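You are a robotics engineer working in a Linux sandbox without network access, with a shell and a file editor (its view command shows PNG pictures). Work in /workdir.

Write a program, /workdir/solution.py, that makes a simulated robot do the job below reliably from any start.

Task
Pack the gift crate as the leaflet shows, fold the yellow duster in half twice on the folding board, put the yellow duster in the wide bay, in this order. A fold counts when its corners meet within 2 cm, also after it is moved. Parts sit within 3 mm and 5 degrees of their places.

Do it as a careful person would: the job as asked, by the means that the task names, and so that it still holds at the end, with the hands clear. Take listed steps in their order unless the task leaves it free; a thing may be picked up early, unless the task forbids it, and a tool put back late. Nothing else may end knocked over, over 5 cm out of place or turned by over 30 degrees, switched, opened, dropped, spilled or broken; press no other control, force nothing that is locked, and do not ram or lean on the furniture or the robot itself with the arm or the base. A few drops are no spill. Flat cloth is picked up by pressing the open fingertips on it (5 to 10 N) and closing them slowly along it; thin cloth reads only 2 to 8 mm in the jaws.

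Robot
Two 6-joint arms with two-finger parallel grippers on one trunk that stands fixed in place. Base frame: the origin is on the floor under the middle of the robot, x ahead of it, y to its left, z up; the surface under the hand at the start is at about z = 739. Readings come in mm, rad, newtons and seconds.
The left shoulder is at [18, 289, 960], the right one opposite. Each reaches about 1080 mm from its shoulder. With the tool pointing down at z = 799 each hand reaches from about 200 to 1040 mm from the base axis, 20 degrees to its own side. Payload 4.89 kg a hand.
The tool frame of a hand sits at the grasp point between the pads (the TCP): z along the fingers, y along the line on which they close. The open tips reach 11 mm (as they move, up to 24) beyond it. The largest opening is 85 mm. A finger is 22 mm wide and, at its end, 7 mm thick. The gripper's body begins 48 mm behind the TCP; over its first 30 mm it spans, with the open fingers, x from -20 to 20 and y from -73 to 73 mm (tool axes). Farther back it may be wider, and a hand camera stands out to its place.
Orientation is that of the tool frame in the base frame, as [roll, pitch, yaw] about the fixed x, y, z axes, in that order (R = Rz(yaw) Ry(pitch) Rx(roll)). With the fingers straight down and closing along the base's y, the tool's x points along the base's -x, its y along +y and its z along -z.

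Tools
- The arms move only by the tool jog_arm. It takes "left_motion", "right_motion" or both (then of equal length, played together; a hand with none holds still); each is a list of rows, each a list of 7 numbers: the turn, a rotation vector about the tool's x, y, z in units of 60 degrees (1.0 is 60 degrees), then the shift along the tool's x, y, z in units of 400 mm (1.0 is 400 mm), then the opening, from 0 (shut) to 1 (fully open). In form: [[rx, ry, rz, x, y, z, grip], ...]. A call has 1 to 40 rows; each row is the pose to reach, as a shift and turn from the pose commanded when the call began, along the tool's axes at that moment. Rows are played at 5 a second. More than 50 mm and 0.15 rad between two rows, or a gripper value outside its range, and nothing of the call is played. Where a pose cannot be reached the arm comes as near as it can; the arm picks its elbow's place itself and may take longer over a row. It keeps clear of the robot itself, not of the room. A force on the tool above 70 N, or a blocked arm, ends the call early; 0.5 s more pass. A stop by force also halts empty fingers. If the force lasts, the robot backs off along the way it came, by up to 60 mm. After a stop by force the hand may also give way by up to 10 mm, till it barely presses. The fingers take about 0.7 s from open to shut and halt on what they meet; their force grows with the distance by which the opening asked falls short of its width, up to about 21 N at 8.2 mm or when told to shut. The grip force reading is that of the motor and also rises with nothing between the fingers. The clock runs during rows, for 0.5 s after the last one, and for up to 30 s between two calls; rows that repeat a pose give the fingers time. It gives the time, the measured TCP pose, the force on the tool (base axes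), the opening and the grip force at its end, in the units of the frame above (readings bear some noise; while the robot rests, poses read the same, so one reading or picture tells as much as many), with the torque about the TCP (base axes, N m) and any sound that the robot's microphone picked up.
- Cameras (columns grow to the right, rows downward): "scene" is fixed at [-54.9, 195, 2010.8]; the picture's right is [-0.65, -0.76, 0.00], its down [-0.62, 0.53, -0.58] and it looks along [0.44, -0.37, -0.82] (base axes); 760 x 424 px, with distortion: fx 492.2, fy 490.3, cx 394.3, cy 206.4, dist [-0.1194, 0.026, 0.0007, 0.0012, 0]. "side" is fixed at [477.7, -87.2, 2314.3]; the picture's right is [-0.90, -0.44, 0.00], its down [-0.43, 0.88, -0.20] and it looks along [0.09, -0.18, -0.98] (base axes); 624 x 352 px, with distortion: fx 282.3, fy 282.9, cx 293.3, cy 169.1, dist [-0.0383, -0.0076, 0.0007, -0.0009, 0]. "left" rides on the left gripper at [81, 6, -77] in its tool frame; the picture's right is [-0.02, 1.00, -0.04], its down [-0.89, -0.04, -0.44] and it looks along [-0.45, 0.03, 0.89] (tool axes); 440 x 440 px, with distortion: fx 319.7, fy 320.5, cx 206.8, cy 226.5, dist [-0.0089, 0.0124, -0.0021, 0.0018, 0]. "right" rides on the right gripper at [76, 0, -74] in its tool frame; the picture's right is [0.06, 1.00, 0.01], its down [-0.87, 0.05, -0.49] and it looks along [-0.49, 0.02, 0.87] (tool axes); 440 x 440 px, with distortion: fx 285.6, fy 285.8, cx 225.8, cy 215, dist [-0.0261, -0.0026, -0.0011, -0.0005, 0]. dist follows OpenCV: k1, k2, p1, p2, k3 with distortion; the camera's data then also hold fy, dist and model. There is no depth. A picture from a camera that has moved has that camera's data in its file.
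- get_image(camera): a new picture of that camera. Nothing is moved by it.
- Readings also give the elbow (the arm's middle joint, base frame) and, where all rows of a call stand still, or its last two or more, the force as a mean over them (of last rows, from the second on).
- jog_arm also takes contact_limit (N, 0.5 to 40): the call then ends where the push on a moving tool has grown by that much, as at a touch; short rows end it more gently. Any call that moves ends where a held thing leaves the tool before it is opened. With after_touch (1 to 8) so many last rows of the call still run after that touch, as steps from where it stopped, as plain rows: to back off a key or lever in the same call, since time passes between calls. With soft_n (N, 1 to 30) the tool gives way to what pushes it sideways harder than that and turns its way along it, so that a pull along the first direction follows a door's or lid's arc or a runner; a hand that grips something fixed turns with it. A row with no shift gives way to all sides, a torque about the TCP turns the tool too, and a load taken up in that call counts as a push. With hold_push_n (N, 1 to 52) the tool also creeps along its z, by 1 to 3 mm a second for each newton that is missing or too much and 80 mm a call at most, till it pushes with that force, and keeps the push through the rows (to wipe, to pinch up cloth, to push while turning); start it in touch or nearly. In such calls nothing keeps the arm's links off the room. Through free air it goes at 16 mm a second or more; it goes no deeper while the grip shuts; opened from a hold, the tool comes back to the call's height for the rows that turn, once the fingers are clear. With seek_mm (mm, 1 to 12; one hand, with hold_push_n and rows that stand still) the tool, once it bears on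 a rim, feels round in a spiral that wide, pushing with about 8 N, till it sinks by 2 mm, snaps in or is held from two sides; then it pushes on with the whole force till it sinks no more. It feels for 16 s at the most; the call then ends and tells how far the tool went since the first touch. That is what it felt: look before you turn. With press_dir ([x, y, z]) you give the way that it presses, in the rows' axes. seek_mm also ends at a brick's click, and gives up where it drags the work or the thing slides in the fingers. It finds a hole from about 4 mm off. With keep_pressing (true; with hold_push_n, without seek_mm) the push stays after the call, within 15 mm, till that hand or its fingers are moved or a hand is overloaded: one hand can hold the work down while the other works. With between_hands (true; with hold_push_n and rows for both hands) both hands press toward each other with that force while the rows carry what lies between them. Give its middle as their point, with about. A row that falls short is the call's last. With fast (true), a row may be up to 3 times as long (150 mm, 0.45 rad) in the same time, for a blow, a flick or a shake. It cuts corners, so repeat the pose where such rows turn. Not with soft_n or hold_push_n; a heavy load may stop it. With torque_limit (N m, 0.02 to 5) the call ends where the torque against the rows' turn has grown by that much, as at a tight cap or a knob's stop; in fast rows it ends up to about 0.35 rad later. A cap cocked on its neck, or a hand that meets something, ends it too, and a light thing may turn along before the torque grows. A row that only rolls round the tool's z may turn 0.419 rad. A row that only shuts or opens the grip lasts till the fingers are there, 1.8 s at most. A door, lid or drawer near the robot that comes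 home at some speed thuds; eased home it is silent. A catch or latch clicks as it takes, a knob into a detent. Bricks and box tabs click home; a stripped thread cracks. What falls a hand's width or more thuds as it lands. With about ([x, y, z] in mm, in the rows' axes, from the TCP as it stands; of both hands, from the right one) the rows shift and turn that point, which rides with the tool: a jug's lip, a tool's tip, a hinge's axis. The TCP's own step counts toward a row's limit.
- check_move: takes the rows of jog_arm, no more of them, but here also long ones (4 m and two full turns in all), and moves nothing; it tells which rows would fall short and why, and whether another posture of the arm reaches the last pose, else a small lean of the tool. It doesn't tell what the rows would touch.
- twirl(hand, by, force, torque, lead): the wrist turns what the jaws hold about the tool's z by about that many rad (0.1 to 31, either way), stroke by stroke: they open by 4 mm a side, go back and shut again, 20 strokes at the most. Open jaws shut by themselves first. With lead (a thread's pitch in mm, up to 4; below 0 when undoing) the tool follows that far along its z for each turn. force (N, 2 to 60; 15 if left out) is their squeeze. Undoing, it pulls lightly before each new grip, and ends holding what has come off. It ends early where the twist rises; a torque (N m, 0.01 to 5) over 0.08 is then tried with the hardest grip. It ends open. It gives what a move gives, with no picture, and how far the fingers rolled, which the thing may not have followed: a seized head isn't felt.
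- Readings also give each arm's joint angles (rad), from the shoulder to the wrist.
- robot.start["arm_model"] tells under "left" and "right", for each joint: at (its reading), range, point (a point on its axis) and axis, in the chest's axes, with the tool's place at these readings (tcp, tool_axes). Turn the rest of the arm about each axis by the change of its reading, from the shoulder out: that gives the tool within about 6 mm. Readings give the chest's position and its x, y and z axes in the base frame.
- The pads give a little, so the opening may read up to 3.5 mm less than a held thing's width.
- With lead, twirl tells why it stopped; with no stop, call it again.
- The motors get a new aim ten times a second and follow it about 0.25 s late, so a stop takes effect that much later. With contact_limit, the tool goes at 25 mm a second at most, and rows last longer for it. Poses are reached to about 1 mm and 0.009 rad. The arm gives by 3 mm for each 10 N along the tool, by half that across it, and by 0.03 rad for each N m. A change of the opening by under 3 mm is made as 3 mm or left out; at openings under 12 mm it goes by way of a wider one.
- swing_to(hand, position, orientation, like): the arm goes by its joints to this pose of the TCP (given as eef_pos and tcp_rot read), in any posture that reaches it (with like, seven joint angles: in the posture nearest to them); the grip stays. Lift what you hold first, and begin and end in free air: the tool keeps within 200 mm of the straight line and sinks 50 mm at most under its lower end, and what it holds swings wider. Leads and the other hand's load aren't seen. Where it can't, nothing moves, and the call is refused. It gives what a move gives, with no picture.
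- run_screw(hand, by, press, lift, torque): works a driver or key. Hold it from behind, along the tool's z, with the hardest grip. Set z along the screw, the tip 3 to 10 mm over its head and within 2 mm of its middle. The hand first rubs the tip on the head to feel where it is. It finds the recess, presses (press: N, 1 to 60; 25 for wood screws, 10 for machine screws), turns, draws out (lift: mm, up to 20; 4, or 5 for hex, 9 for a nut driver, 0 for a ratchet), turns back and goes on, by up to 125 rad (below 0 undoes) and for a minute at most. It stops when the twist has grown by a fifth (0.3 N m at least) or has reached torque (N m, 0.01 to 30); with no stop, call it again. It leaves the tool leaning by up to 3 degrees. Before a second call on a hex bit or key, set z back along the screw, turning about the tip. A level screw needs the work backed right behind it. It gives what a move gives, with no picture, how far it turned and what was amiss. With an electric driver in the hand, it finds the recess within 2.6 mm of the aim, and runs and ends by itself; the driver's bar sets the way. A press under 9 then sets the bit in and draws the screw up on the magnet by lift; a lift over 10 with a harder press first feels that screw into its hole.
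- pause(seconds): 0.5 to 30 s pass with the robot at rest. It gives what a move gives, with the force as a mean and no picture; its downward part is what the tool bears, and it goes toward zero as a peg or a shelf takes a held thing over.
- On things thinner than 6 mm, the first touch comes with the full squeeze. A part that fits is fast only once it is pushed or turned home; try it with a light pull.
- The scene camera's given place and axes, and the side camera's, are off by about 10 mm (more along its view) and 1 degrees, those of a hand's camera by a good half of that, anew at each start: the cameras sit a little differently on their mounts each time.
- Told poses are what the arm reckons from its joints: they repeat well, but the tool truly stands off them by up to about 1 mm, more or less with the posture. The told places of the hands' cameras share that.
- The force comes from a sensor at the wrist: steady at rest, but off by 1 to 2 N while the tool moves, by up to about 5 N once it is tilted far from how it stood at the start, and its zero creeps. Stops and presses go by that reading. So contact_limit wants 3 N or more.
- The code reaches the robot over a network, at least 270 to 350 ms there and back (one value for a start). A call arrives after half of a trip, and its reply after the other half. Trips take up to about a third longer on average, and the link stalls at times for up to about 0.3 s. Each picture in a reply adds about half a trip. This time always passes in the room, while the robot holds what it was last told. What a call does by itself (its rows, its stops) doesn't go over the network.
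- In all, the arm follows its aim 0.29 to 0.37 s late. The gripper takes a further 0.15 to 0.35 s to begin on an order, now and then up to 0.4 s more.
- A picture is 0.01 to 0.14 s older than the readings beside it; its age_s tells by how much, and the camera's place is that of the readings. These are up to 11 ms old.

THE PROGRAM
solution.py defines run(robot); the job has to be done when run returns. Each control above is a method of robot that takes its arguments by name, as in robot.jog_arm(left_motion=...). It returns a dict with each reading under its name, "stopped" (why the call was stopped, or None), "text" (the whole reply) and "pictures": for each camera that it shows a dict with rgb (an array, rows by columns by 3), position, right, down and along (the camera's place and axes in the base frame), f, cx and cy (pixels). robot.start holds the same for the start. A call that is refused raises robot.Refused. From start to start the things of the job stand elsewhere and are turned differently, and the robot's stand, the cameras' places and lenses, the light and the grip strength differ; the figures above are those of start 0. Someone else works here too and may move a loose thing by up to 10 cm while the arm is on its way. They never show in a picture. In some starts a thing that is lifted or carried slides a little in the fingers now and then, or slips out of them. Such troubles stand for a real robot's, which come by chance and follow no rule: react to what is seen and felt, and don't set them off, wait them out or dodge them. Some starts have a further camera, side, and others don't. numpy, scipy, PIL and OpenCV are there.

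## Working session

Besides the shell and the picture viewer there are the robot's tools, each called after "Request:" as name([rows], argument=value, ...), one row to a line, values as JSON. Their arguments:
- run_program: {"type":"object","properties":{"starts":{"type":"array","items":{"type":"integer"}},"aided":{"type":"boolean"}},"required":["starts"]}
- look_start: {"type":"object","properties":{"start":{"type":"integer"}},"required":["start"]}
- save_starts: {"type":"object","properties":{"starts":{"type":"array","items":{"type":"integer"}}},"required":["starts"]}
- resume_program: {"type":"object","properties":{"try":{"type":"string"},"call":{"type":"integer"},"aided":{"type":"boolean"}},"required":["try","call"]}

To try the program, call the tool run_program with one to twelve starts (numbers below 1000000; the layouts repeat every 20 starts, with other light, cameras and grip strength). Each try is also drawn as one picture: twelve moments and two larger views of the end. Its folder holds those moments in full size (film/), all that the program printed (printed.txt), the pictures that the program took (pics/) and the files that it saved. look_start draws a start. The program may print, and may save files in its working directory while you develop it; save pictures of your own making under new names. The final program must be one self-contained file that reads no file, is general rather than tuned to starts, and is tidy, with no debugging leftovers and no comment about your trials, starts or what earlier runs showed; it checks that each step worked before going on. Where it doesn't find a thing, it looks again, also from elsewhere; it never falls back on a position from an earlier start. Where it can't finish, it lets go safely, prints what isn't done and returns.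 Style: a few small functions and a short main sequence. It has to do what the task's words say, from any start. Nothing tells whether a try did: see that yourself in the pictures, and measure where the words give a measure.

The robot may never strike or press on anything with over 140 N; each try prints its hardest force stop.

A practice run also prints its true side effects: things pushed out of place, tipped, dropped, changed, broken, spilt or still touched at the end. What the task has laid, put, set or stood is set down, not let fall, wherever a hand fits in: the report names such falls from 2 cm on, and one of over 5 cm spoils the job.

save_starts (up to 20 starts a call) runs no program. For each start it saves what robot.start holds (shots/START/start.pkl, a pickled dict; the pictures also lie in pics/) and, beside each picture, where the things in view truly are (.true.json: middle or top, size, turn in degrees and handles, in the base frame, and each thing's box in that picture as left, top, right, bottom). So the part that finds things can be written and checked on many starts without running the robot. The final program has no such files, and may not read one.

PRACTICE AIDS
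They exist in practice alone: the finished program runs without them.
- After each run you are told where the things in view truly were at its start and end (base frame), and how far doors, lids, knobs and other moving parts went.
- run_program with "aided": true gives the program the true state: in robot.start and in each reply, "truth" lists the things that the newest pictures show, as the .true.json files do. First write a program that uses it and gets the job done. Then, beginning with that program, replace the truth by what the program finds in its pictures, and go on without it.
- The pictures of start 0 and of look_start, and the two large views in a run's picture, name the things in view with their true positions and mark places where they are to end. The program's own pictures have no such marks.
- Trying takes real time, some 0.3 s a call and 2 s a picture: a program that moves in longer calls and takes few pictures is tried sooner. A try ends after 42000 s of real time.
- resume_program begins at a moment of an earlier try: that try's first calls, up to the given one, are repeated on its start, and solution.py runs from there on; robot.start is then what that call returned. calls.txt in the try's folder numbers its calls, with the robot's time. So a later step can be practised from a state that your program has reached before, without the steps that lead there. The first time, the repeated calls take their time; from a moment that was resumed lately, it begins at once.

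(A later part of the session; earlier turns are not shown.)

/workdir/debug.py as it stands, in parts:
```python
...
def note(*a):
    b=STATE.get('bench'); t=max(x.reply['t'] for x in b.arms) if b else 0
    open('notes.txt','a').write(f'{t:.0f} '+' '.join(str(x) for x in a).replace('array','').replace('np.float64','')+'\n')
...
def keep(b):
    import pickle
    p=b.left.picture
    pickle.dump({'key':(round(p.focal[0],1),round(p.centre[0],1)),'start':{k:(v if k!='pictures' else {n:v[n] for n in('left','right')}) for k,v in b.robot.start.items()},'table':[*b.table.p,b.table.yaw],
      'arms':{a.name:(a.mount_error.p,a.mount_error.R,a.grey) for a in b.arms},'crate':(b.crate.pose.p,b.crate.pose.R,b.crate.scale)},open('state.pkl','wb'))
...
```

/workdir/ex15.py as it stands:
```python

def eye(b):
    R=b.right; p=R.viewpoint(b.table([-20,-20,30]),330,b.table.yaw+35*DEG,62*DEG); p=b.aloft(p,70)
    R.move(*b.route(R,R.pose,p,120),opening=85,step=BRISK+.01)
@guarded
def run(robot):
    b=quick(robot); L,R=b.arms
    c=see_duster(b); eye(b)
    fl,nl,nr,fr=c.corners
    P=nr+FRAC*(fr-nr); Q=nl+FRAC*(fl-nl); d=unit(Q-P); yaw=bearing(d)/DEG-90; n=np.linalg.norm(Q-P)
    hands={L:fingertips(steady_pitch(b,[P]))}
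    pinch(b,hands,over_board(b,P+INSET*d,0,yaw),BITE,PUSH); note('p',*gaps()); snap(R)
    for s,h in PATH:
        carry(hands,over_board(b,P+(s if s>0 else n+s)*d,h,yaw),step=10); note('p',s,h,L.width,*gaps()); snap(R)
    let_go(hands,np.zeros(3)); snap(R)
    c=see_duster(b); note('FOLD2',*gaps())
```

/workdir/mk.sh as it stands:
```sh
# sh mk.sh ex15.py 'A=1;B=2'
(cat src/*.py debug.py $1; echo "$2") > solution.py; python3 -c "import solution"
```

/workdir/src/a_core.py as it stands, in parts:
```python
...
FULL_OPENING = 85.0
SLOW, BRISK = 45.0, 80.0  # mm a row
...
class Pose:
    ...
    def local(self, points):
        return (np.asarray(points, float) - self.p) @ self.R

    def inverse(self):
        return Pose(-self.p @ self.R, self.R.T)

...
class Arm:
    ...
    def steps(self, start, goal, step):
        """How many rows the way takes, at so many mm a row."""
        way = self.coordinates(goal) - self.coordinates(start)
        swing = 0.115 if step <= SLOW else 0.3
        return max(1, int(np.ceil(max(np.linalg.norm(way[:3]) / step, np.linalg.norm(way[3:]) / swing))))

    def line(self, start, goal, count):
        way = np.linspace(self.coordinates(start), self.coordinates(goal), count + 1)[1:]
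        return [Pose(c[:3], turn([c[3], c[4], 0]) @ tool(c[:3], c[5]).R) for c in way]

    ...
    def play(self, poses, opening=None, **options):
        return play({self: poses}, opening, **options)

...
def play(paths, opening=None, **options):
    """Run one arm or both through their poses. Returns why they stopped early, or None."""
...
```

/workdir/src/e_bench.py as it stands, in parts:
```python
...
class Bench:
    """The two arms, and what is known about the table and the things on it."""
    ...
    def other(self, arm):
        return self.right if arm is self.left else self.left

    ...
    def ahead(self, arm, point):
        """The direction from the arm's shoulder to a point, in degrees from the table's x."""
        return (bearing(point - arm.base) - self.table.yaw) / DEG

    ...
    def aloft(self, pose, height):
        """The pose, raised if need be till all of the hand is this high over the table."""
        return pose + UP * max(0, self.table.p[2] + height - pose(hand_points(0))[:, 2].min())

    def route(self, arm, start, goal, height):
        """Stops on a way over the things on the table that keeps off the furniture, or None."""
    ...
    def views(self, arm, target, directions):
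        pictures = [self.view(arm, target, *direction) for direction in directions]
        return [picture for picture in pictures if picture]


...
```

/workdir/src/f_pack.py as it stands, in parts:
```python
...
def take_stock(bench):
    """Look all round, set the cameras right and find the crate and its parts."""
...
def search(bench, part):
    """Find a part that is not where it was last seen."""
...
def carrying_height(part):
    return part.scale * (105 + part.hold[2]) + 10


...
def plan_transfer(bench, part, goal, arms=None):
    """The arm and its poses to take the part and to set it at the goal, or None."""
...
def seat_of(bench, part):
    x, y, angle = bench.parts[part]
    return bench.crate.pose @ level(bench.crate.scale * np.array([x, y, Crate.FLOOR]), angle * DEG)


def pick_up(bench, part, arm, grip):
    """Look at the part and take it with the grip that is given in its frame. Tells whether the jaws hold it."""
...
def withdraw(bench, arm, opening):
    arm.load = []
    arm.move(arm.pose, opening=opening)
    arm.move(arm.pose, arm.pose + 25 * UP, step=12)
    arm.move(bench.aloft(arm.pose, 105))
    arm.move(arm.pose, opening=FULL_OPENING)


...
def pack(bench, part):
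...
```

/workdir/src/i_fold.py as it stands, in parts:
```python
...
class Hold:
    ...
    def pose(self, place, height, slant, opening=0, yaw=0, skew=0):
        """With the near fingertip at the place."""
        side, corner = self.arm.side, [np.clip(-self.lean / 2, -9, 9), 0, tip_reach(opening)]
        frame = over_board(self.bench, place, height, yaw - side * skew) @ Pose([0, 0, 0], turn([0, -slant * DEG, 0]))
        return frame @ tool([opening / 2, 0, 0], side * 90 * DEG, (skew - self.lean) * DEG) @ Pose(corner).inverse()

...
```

```bash
cd /workdir && cat debug.py; cat t_slip.py; cat t_fall.py; cat dev.py; nproc; free -g | head -2
```

```text
# ---- development hooks
import json as _json, sys as _sys
np.set_printoptions(precision=2,suppress=True,linewidth=200)
LOG={'looks':[],'notes':[]}; STATE={}
def note(*a):
    b=STATE.get('bench'); t=max(x.reply['t'] for x in b.arms) if b else 0
    open('notes.txt','a').write(f'{t:.0f} '+' '.join(str(x) for x in a).replace('array','').replace('np.float64','')+'\n')
def _look(self):
    r=self.robot.get_image(camera=self.name); f=_sys._getframe(1); names=[]
    while f and len(names)<6: names.append(f.f_code.co_name); f=f.f_back
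    b=STATE.get('bench')
    LOG['looks'].append({'arm':self.name,'width':self.width,'by':names,'tag':STATE.get('tag'),'truth':r.get('truth'),'t':self.reply['t'],
        'err':[self.mount_error.p.tolist(),self.mount_error.R.tolist()],'grey':list(map(float,self.grey)),'mount':[self.mount.p.tolist(),self.mount.R.tolist()],
        'table':[*b.table.p,b.table.yaw] if b and b.table else None})
    _json.dump(LOG,open('log.json','w'))
    self.picture=Picture(r['pictures'][self.name],self); return self.picture
Arm.look=_look
_init=Bench.__init__
def _i(self,robot): _init(self,robot); STATE['bench']=self
Bench.__init__=_i
_play=play
def play(paths,opening=None,**o):
    s=_play(paths,opening,**o)
    for a,p in paths.items():
        e=a.pose.p-p[-1].p
        if (s and 'changed by' not in s) or (not s and np.linalg.norm(e)>7 and 'hold_push_n' not in o): note('!!',a.name,s,e,_sys._getframe(2).f_code.co_name,_sys._getframe(3).f_code.co_name)
    t=next(iter(paths)).reply['text']
    for l in t.split('\n'):
        if 'sound' in l or 'heard' in l or 'out of reach' in l: note('>>',l.replace('out of reach, approached as far as the arm can','OOR')[:200])
    return s
def true(name):
    for l in LOG['looks'][::-1]:
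        T=[t for t in l['truth'] or [] if name in t['name']]
        if T: return T
def quick(robot):
    import pickle
    d=robot.get_image(camera='left')['pictures']['left']; q=pickle.load(open('/workdir/cal/quick.pkl','rb'))[round(d['f'],1),round(d['cx'],1)]
    class Rb:
        start=pickle.load(open(f'/workdir/shots/{q["s"]}/start.pkl','rb'))
        def __getattr__(s,n): return getattr(robot,n)
    b=Bench(Rb()); r=robot.pause(seconds=.5); b.table=level(q['table'][:3],q['table'][3]); STATE['s']=q['s']; STATE['T']=q['T']
    for a in b.arms: a.read(r); a.opening=min(a.width,85); a.mount_error=Pose(*q['err'][a.name]); a.grey=q['grey'][a.name]
    c=[t for t in q['T'] if 'crate' in t['name']][0]; s=c['size'][0]/176; F=level([*c['centre'][:2],b.table.p[2]],(c['yaw']+90)*DEG)
    class C:
        bulk=lambda _:Box(F,[-158*s,-95*s,0],[158*s,95*s,50*s]); bay=lambda _:F@Pose([-56*s,0,5.5*s])
    b.crate=C(); return b
def keep(b):
    import pickle
    p=b.left.picture
    pickle.dump({'key':(round(p.focal[0],1),round(p.centre[0],1)),'start':{k:(v if k!='pictures' else {n:v[n] for n in('left','right')}) for k,v in b.robot.start.items()},'table':[*b.table.p,b.table.yaw],
      'arms':{a.name:(a.mount_error.p,a.mount_error.R,a.grey) for a in b.arms},'crate':(b.crate.pose.p,b.crate.pose.R,b.crate.scale)},open('state.pkl','wb'))
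def again(robot):
    import pickle,glob
    d=robot.get_image(camera='left')['pictures']['left']
    q=next(q for q in (pickle.load(open(f,'rb')) for f in sorted(glob.glob('/workdir/runs/*/state.pkl'))[::-1]) if q['key']==(round(d['f'],1),round(d['cx'],1)))
    class Rb:
        start=q['start']
        def __getattr__(s,n): return getattr(robot,n)
    b=Bench(Rb()); r=robot.pause(seconds=.5); b.table=level(q['table'][:3],q['table'][3])
    for a in b.arms: a.read(r); a.opening=min(a.width,85)*(a.width>6); a.mount_error=Pose(*q['arms'][a.name][:2]); a.grey=q['arms'][a.name][2]
    b.crate=Crate(); b.crate.pose=Pose(*q['crate'][:2]); b.crate.scale=q['crate'][2]
    for p in b.parts: p.scale=b.crate.scale; p.pose=seat_of(b,p); b.packed.append(p)
    return b
def corners():
    b=STATE['bench']; T=[t for t in max((a.reply for a in b.arms),key=lambda r:r['t']).get('truth') or [] if 'duster' in t['name']] or true('duster')
    return b.table.local(T[0]['own_corners'])
def snap(*arms):
    for a in arms: a.look()
    note('snap',corners().round().astype(int).tolist(),[a.width for a in arms])
def watch():
    b=STATE['bench']
    for a in STATE.get('eye',()): a.look()
def eye(b,target=(-60,-100,30),dist=480,yaw=55,slant=60):
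    R=b.right; p=R.viewpoint(b.table(target),dist,b.table.yaw+yaw*DEG,slant*DEG); p=b.aloft(p,110)
    R.move(*b.route(R,R.pose,p,130),opening=85,step=BRISK+.01); STATE['eye']=1
def gaps():
    c=corners(); return [int(np.linalg.norm(c[i]-c[j])) for i,j in((0,1),(2,3),(1,2),(3,0),(0,2),(1,3))],c.round().astype(int).tolist()
def legs(t,arms):
    b=STATE['bench']; c=corners(); out=[]
    for a in arms:
        p=b.table.local(a.pose([0,0,24])); d=np.linalg.norm(c-p,axis=1); i=sorted(np.argsort(d)[:4//len(arms)]); out+=[a.name[0],{int(k):int(round(d[k])) for k in i},a.width,'F',int(a.force[2])]
    note(t,*out,*([c.round().astype(int).tolist()] if 'hang' in t else []))
_see=see_duster
def see_duster(b,*a):
    c=_see(b,*a); note('  see',true('duster')[0]['lies_open'],c.size.round(),round(c.bulge,3),round(c.yaw),c.sides.round().astype(int)); return c
def _truth():
    b=STATE['bench']; r=max((a.reply for a in b.arms),key=lambda r:r['t']); l=LOG['looks'][-1]
    return (l['truth'] if l['t']>=r['t'] else r.get('truth')) or []
def _near(part,p):
    T=[t for t in _truth() if {'long divider':'long pale','short divider':'short dark'}.get(part.name,part.name) in t['name']]
    return min(T,key=lambda t:np.linalg.norm(t['centre']-p)) if T else None
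def _off(part,F):
    h=(part.RIM if isinstance(part,Crate) else part.height)*part.scale/2; t=_near(part,F([0,0,h]))
    if not t: return 'unseen'
    return '(%.1f %.1f %.1f y%.0f t%d)'%(*(F.local(t['centre'])-[0,0,h]),wrap(t['yaw']-F.yaw/DEG,90)*(not isinstance(part,Round)),t['tilt'])
def err(part): return _off(part,part.pose)
def inhand(part,arm,grip): return _off(part,arm.pose@grip.inverse())
def seat_err(part):
    b=STATE['bench']; t=_near(b.crate,b.crate.pose.p)
    return _off(part,seat_of(b,part)+np.r_[t['centre'][:2]-b.crate.pose.p[:2],0]) if t else 'no crate'
def guarded(f):
    def run(robot):
        try: f(robot)
        except Exception:
            import traceback; note("CRASH",[(f.name,f.lineno) for f in traceback.extract_tb(_sys.exc_info()[2])][1:],repr(_sys.exc_info()[1]))
    return run
def _cf(self,poses):
    rows=self.rows(poses,[self.opening]*len(poses)); t=self.robot.check_move(**{self.name+"_motion":rows[-40:]})["text"]; STATE['cm']=t[:260].replace('\n',' '); return "fall short" not in t
Arm.can_follow=_cf
import glob,re
for d in sorted(glob.glob('runs/*/notes.txt')):
    L=open(d).read().split('\n'); n=sum(' grip None' in l for l in L)
    if not n: continue
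    ev=[]; name=''
    for i,l in enumerate(L):
        if 'PLAN' in l: name=' '.join(l.split()[2:4])[:9]; t0=None; last=0
        if ' grip None' in l: t0=int(l.split()[0])
        if 'held thing left' in l and 'slide' not in l and t0: ev.append(f'OUT {name} +{int(l.split()[0])-t0}s t{l.split()[0]} {l.split()[-1]}')
        m=re.search(r'held \S+ \((\S+) (\S+) (\S+) y\S+ t(\d+)',l)
        if m and abs(float(m[3])-last)>3 and float(m[3])>-40: ev.append(f'sl {name} {m[3]} t{m[4]}'); last=float(m[3])
    print(d[5:-10],n,ev)
from dev import *
exec(use('a_','b_','c_'))
ims=[]
for d,t0,nm in[('030_start21',126,'long'),('030_start21',207,'long'),('030_start26',168,'long'),('033_start23',237,'long'),('033_start28',518,'wax'),('033_start30',580,'wax'),('046_start43',290,'short d'),('046_start43',502,'seed'),('046_start46',583,'name'),('046_start47',186,'long'),('046_start47',808,'feed'),('046_start47',915,'seed')]:
    L=[(p,l) for p,l in looks(globals(),'runs/'+d)]; before=[x for x in L if x[1]['t']<t0-1][-1]; after=[x for x in L if t0-1<=x[1]['t']<t0+25]
    tb=level(L[-1][1]['table'][:3],L[-1][1]['table'][3]); old=np.array([t['centre'] for p,l in L if l['t']<t0-1 for t in l['truth'] if nm in t['name']]); best=None
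    for p,l in after:
        for t in l['truth']:
            if nm in t['name']:
                k=min(np.linalg.norm(old-t['centre'],axis=1).min(),8)*1000-np.linalg.norm(p.pixels(t['centre'])-[220,170])*4
                if not best or k>best[0]: best=k,p,t
    _,p,t=best; print(d,t0,tb.local(t['centre']).round(),{k:v for k,v in t.items() if k in('name','tilt','yaw','size')})
    im=p.rgb.copy(); cv2.circle(im,tuple(p.pixels(t['centre']).astype(int)),5,(0,255,255),2); ims.append(im[:340])
print(t)
save('v/a.png',cv2.resize(tile(ims,4),None,fx=.8,fy=.8,interpolation=cv2.INTER_AREA))
import glob,json,pickle,sys,time
from tools import loadd,save,tile,get,grid
def use(*names):
    return '\n'.join(open(f).read() for n in names for f in glob.glob(f'/workdir/src/{n}*.py'))
class Owner:
    load=[]
    def __init__(s,name,Pose,np): s.name=name; s.mount_error=Pose(np.zeros(3))
def surveys():
    return {int(d.split('start')[1].split('/')[0]):d.rsplit('/',1)[0] for d in sorted(glob.glob('/workdir/runs/*/survey.json'))}
def survey(s,G,calibrated=True):
    import numpy as np,os
    d=surveys()[s]; J=json.load(open(d+'/survey.json'))
    class Rb: start=pickle.load(open(f'/workdir/shots/{s}/start.pkl','rb'))
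    arms={n:G['Arm'](Rb,n) for n in('left','right')}
    fs=[f for f in sorted(glob.glob(d+'/pics/*.png')) if '/000_' not in f]; pics=[]
    for f,tag in zip(fs,J['log']):
        n=f.split('_')[-1][:-4]; p=pic(G,f,arms[n]); p.tag=tag; p.arm=n; p.file=f; pics.append(p)
    c=f'/workdir/cal/{s}.pkl'
    if calibrated and os.path.exists(c):
        for n,(p,R) in pickle.load(open(c,'rb')).items(): arms[n].mount_error=G['Pose'](p,R)
    T=J['truth']; b=get(T,'folding')[0]
    return arms,pics,T,G['level'](np.add(b['top'],[0,0,-5]),np.radians(b['yaw']+90))
def pic(G,f,arm,width=85):
    d=loadd(f); arm.width=width; arm.pose=G['Picture'](d).told@arm.mount.inverse()
    return G['Picture'](d,arm)
def draw(p,segs,sc=2,col=(0,255,255),im=None):
    import cv2,numpy as np
    if im is None:
        im=cv2.resize(p.rgb,None,fx=sc,fy=sc,interpolation=cv2.INTER_CUBIC)
        cv2.drawContours(im,cv2.findContours(cv2.resize(p.clear,None,fx=sc,fy=sc).astype('u1'),1,1)[0],-1,(255,0,255),1)
    if len(segs):
        for a,b in ((p.pixels(np.array(segs))+.5)*sc-.5): cv2.line(im,tuple((a*16).astype(int)),tuple((b*16).astype(int)),col,1,cv2.LINE_AA,4)
    return im
def clothim(G,p,table,c=None,marks=(),half=200,txt=''):
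    import cv2,numpy as np
    t,ok=p.sample(table(G['sheet'](np.arange(half,-half,-1),np.arange(half,-half,-1),8))); im=np.exp(t)-12; im=np.uint8(np.clip(im*235/np.percentile(im[...,0],98),0,255))
    f=lambda q:(int(half-q[1]),int(half-q[0]))
    if c is not None:
        cv2.polylines(im,[np.array([f(q) for q in c.outline])],True,(0,255,255))
        for q in c.corners: cv2.circle(im,f(q),6,(0,0,255),2)
    for k,q in enumerate(marks): cv2.circle(im,f(q),3,(255,0,0),-1); cv2.putText(im,str(k),(f(q)[0]+5,f(q)[1]),0,.5,(255,0,0))
    cv2.putText(im,txt,(2,16),0,.6,(255,255,255),2)
    return im
def looks(G,d):
    import numpy as np
    J=json.load(open(d+'/log.json')); fs=[f for f in sorted(glob.glob(d+'/pics/*.png'),key=lambda f:int(f.split('/')[-1].split('_')[0])) if '/000_' not in f and f.split('_')[-1] in('left.png','right.png')][-len(J['looks']):]
    for f,l in zip(fs,J['looks']):
        o=Owner(l['arm'],G['Pose'],np); o.mount_error=G['Pose'](l['err'][0],np.array(l['err'][1])); o.mount=G['Pose'](l['mount'][0],np.array(l['mount'][1])); o.grey=np.array(l['grey'])
        p=pic(G,f,o,l['width']); p.file=f; yield p,l
2
               total        used        free      shared  buff/cache   available
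Mem:               3           0           3           0           0           3
```

```bash
cd /workdir && python3 t_slip.py 2>&1 | tail -40
```

```text
046_start46 11 ['sl short div -5.3 t5', 'sl name boar -7.5 t0', 'OUT name boar +38s t583 travel']
046_start47 22 ['sl long divi -5.5 t1', 'OUT long divi +5s t186 travel', 'OUT feed bott +4s t808 travel', 'OUT seedling  +4s t915 travel']
046_start48 11 []
046_start53 11 []
061_start0 13 []
061_start1 12 ['sl short div -16.7 t0']
061_start10 13 ['sl long divi -5.0 t0', 'sl twine spo -3.3 t1', 'OUT oil bottl +3s t432 travel']
061_start11 12 []
061_start2 13 ['sl short div -3.4 t4', 'sl seedling  4.7 t3']
061_start3 13 ['sl long divi -18.4 t1', 'OUT name boar +4s t688 travel']
061_start4 12 ['sl short div -3.1 t4', 'sl short div -19.3 t0', 'OUT name boar +224s t842 first_fold', 'OUT name boar +224s t842 first_fold']
061_start5 11 ['sl short div -3.2 t4']
061_start6 12 []
061_start7 11 []
061_start8 13 []
061_start9 12 []
066_start10 12 ['OUT short div +3s t258 travel', 'sl short div -18.3 t0']
066_start12 12 ['sl long divi -4.3 t0', 'sl seedling  6.4 t0', 'sl name boar -13.8 t0']
066_start13 11 ['sl long divi -3.5 t1', 'sl short div -3.4 t3', 'OUT short div +4s t291 travel']
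066_start14 14 ['sl name boar -4.6 t0', 'sl name boar -10.6 t1']
066_start15 11 []
066_start16 11 []
066_start17 11 []
066_start18 11 []
066_start19 11 []
066_start2 12 ['sl seedling  4.9 t2']
066_start63 11 []
066_start9 11 []
072_start34 11 []
072_start35 12 ['sl short div -22.2 t4']
072_start36 11 []
072_start39 12 []
072_start41 11 []
072_start44 12 ['sl name boar -3.3 t1', 'sl name boar -7.3 t1']
072_start45 11 []
072_start49 11 []
072_start50 11 []
072_start62 11 []
072_start73 11 []
072_start83 12 ['OUT wax jar +2s t547 pick_up', 'sl name boar -3.7 t0']
```

```bash
cd /workdir && cat > ex31.py <<'EOF'

def drop(b,part,rng):
    arm,start,end=plan_transfer(b,part,seat_of(b,part)); grip=part.pose.inverse()@start
    if not pick_up(b,part,arm,grip): return None
    high=carrying_height(part); poses=[arm.pose]
    for g in b.route(arm,arm.pose,b.aloft(end,high),high): poses+=arm.line(poses[-1],g,arm.steps(poses[-1],g,SLOW))
    poses=poses[1:]+[poses[-1]]*3; k=int(rng.integers(1,len(poses)-3)); poses=poses[:k+3]
    arm.play(poses,np.r_[np.zeros(k),[part.width*part.scale+9]*3]); lost=arm.pose.p.copy()
    withdraw(b,arm,FULL_OPENING); return arm,lost
@guarded
def run(robot):
    b=Bench(robot); take_stock(b); keep(b); rng=np.random.default_rng(int(b.left.picture.focal[0]*1000)); P=list(b.parts)
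    k=int(rng.choice([0,0,1,1,2,2,3])); EV=[]
    for p in P[:k]: pack(b,p)
    for p in [P[k]]+[P[i] for i in rng.choice(range(4,10),3,replace=False)]+[P[10]]:
        try:
            if p.pose is None: search(b,p)
            r=drop(b,p,rng)
        except Exception as e: note('skip',repr(e)); continue
        if not r: continue
        arm,lost=r; STATE['tag']=len(EV)
        EV.append({'part':P.index(p),'lost':lost.tolist(),'arm':arm.name,'packed':k,'scale':p.scale,'things':[None if t.pose is None else [t.pose.p.tolist(),t.pose.R.tolist()] for t in [b.crate]+P]})
        _json.dump(EV,open('events.json','w'))
        tgt=[*b.table.local(lost)[:2],20]
        for a in (arm,b.other(arm)):
            ah=b.ahead(a,lost); n=len(b.views(a,tgt,[(320,ah-100,20),(320,ah-50,28),(340,ah,0),(320,ah,35),(320,ah+50,28),(320,ah+100,20)])); note('views',p.name,a.name,n)
        STATE['tag']=None
EOF
sh mk.sh ex31.py ''
```

```text
(no output)
```

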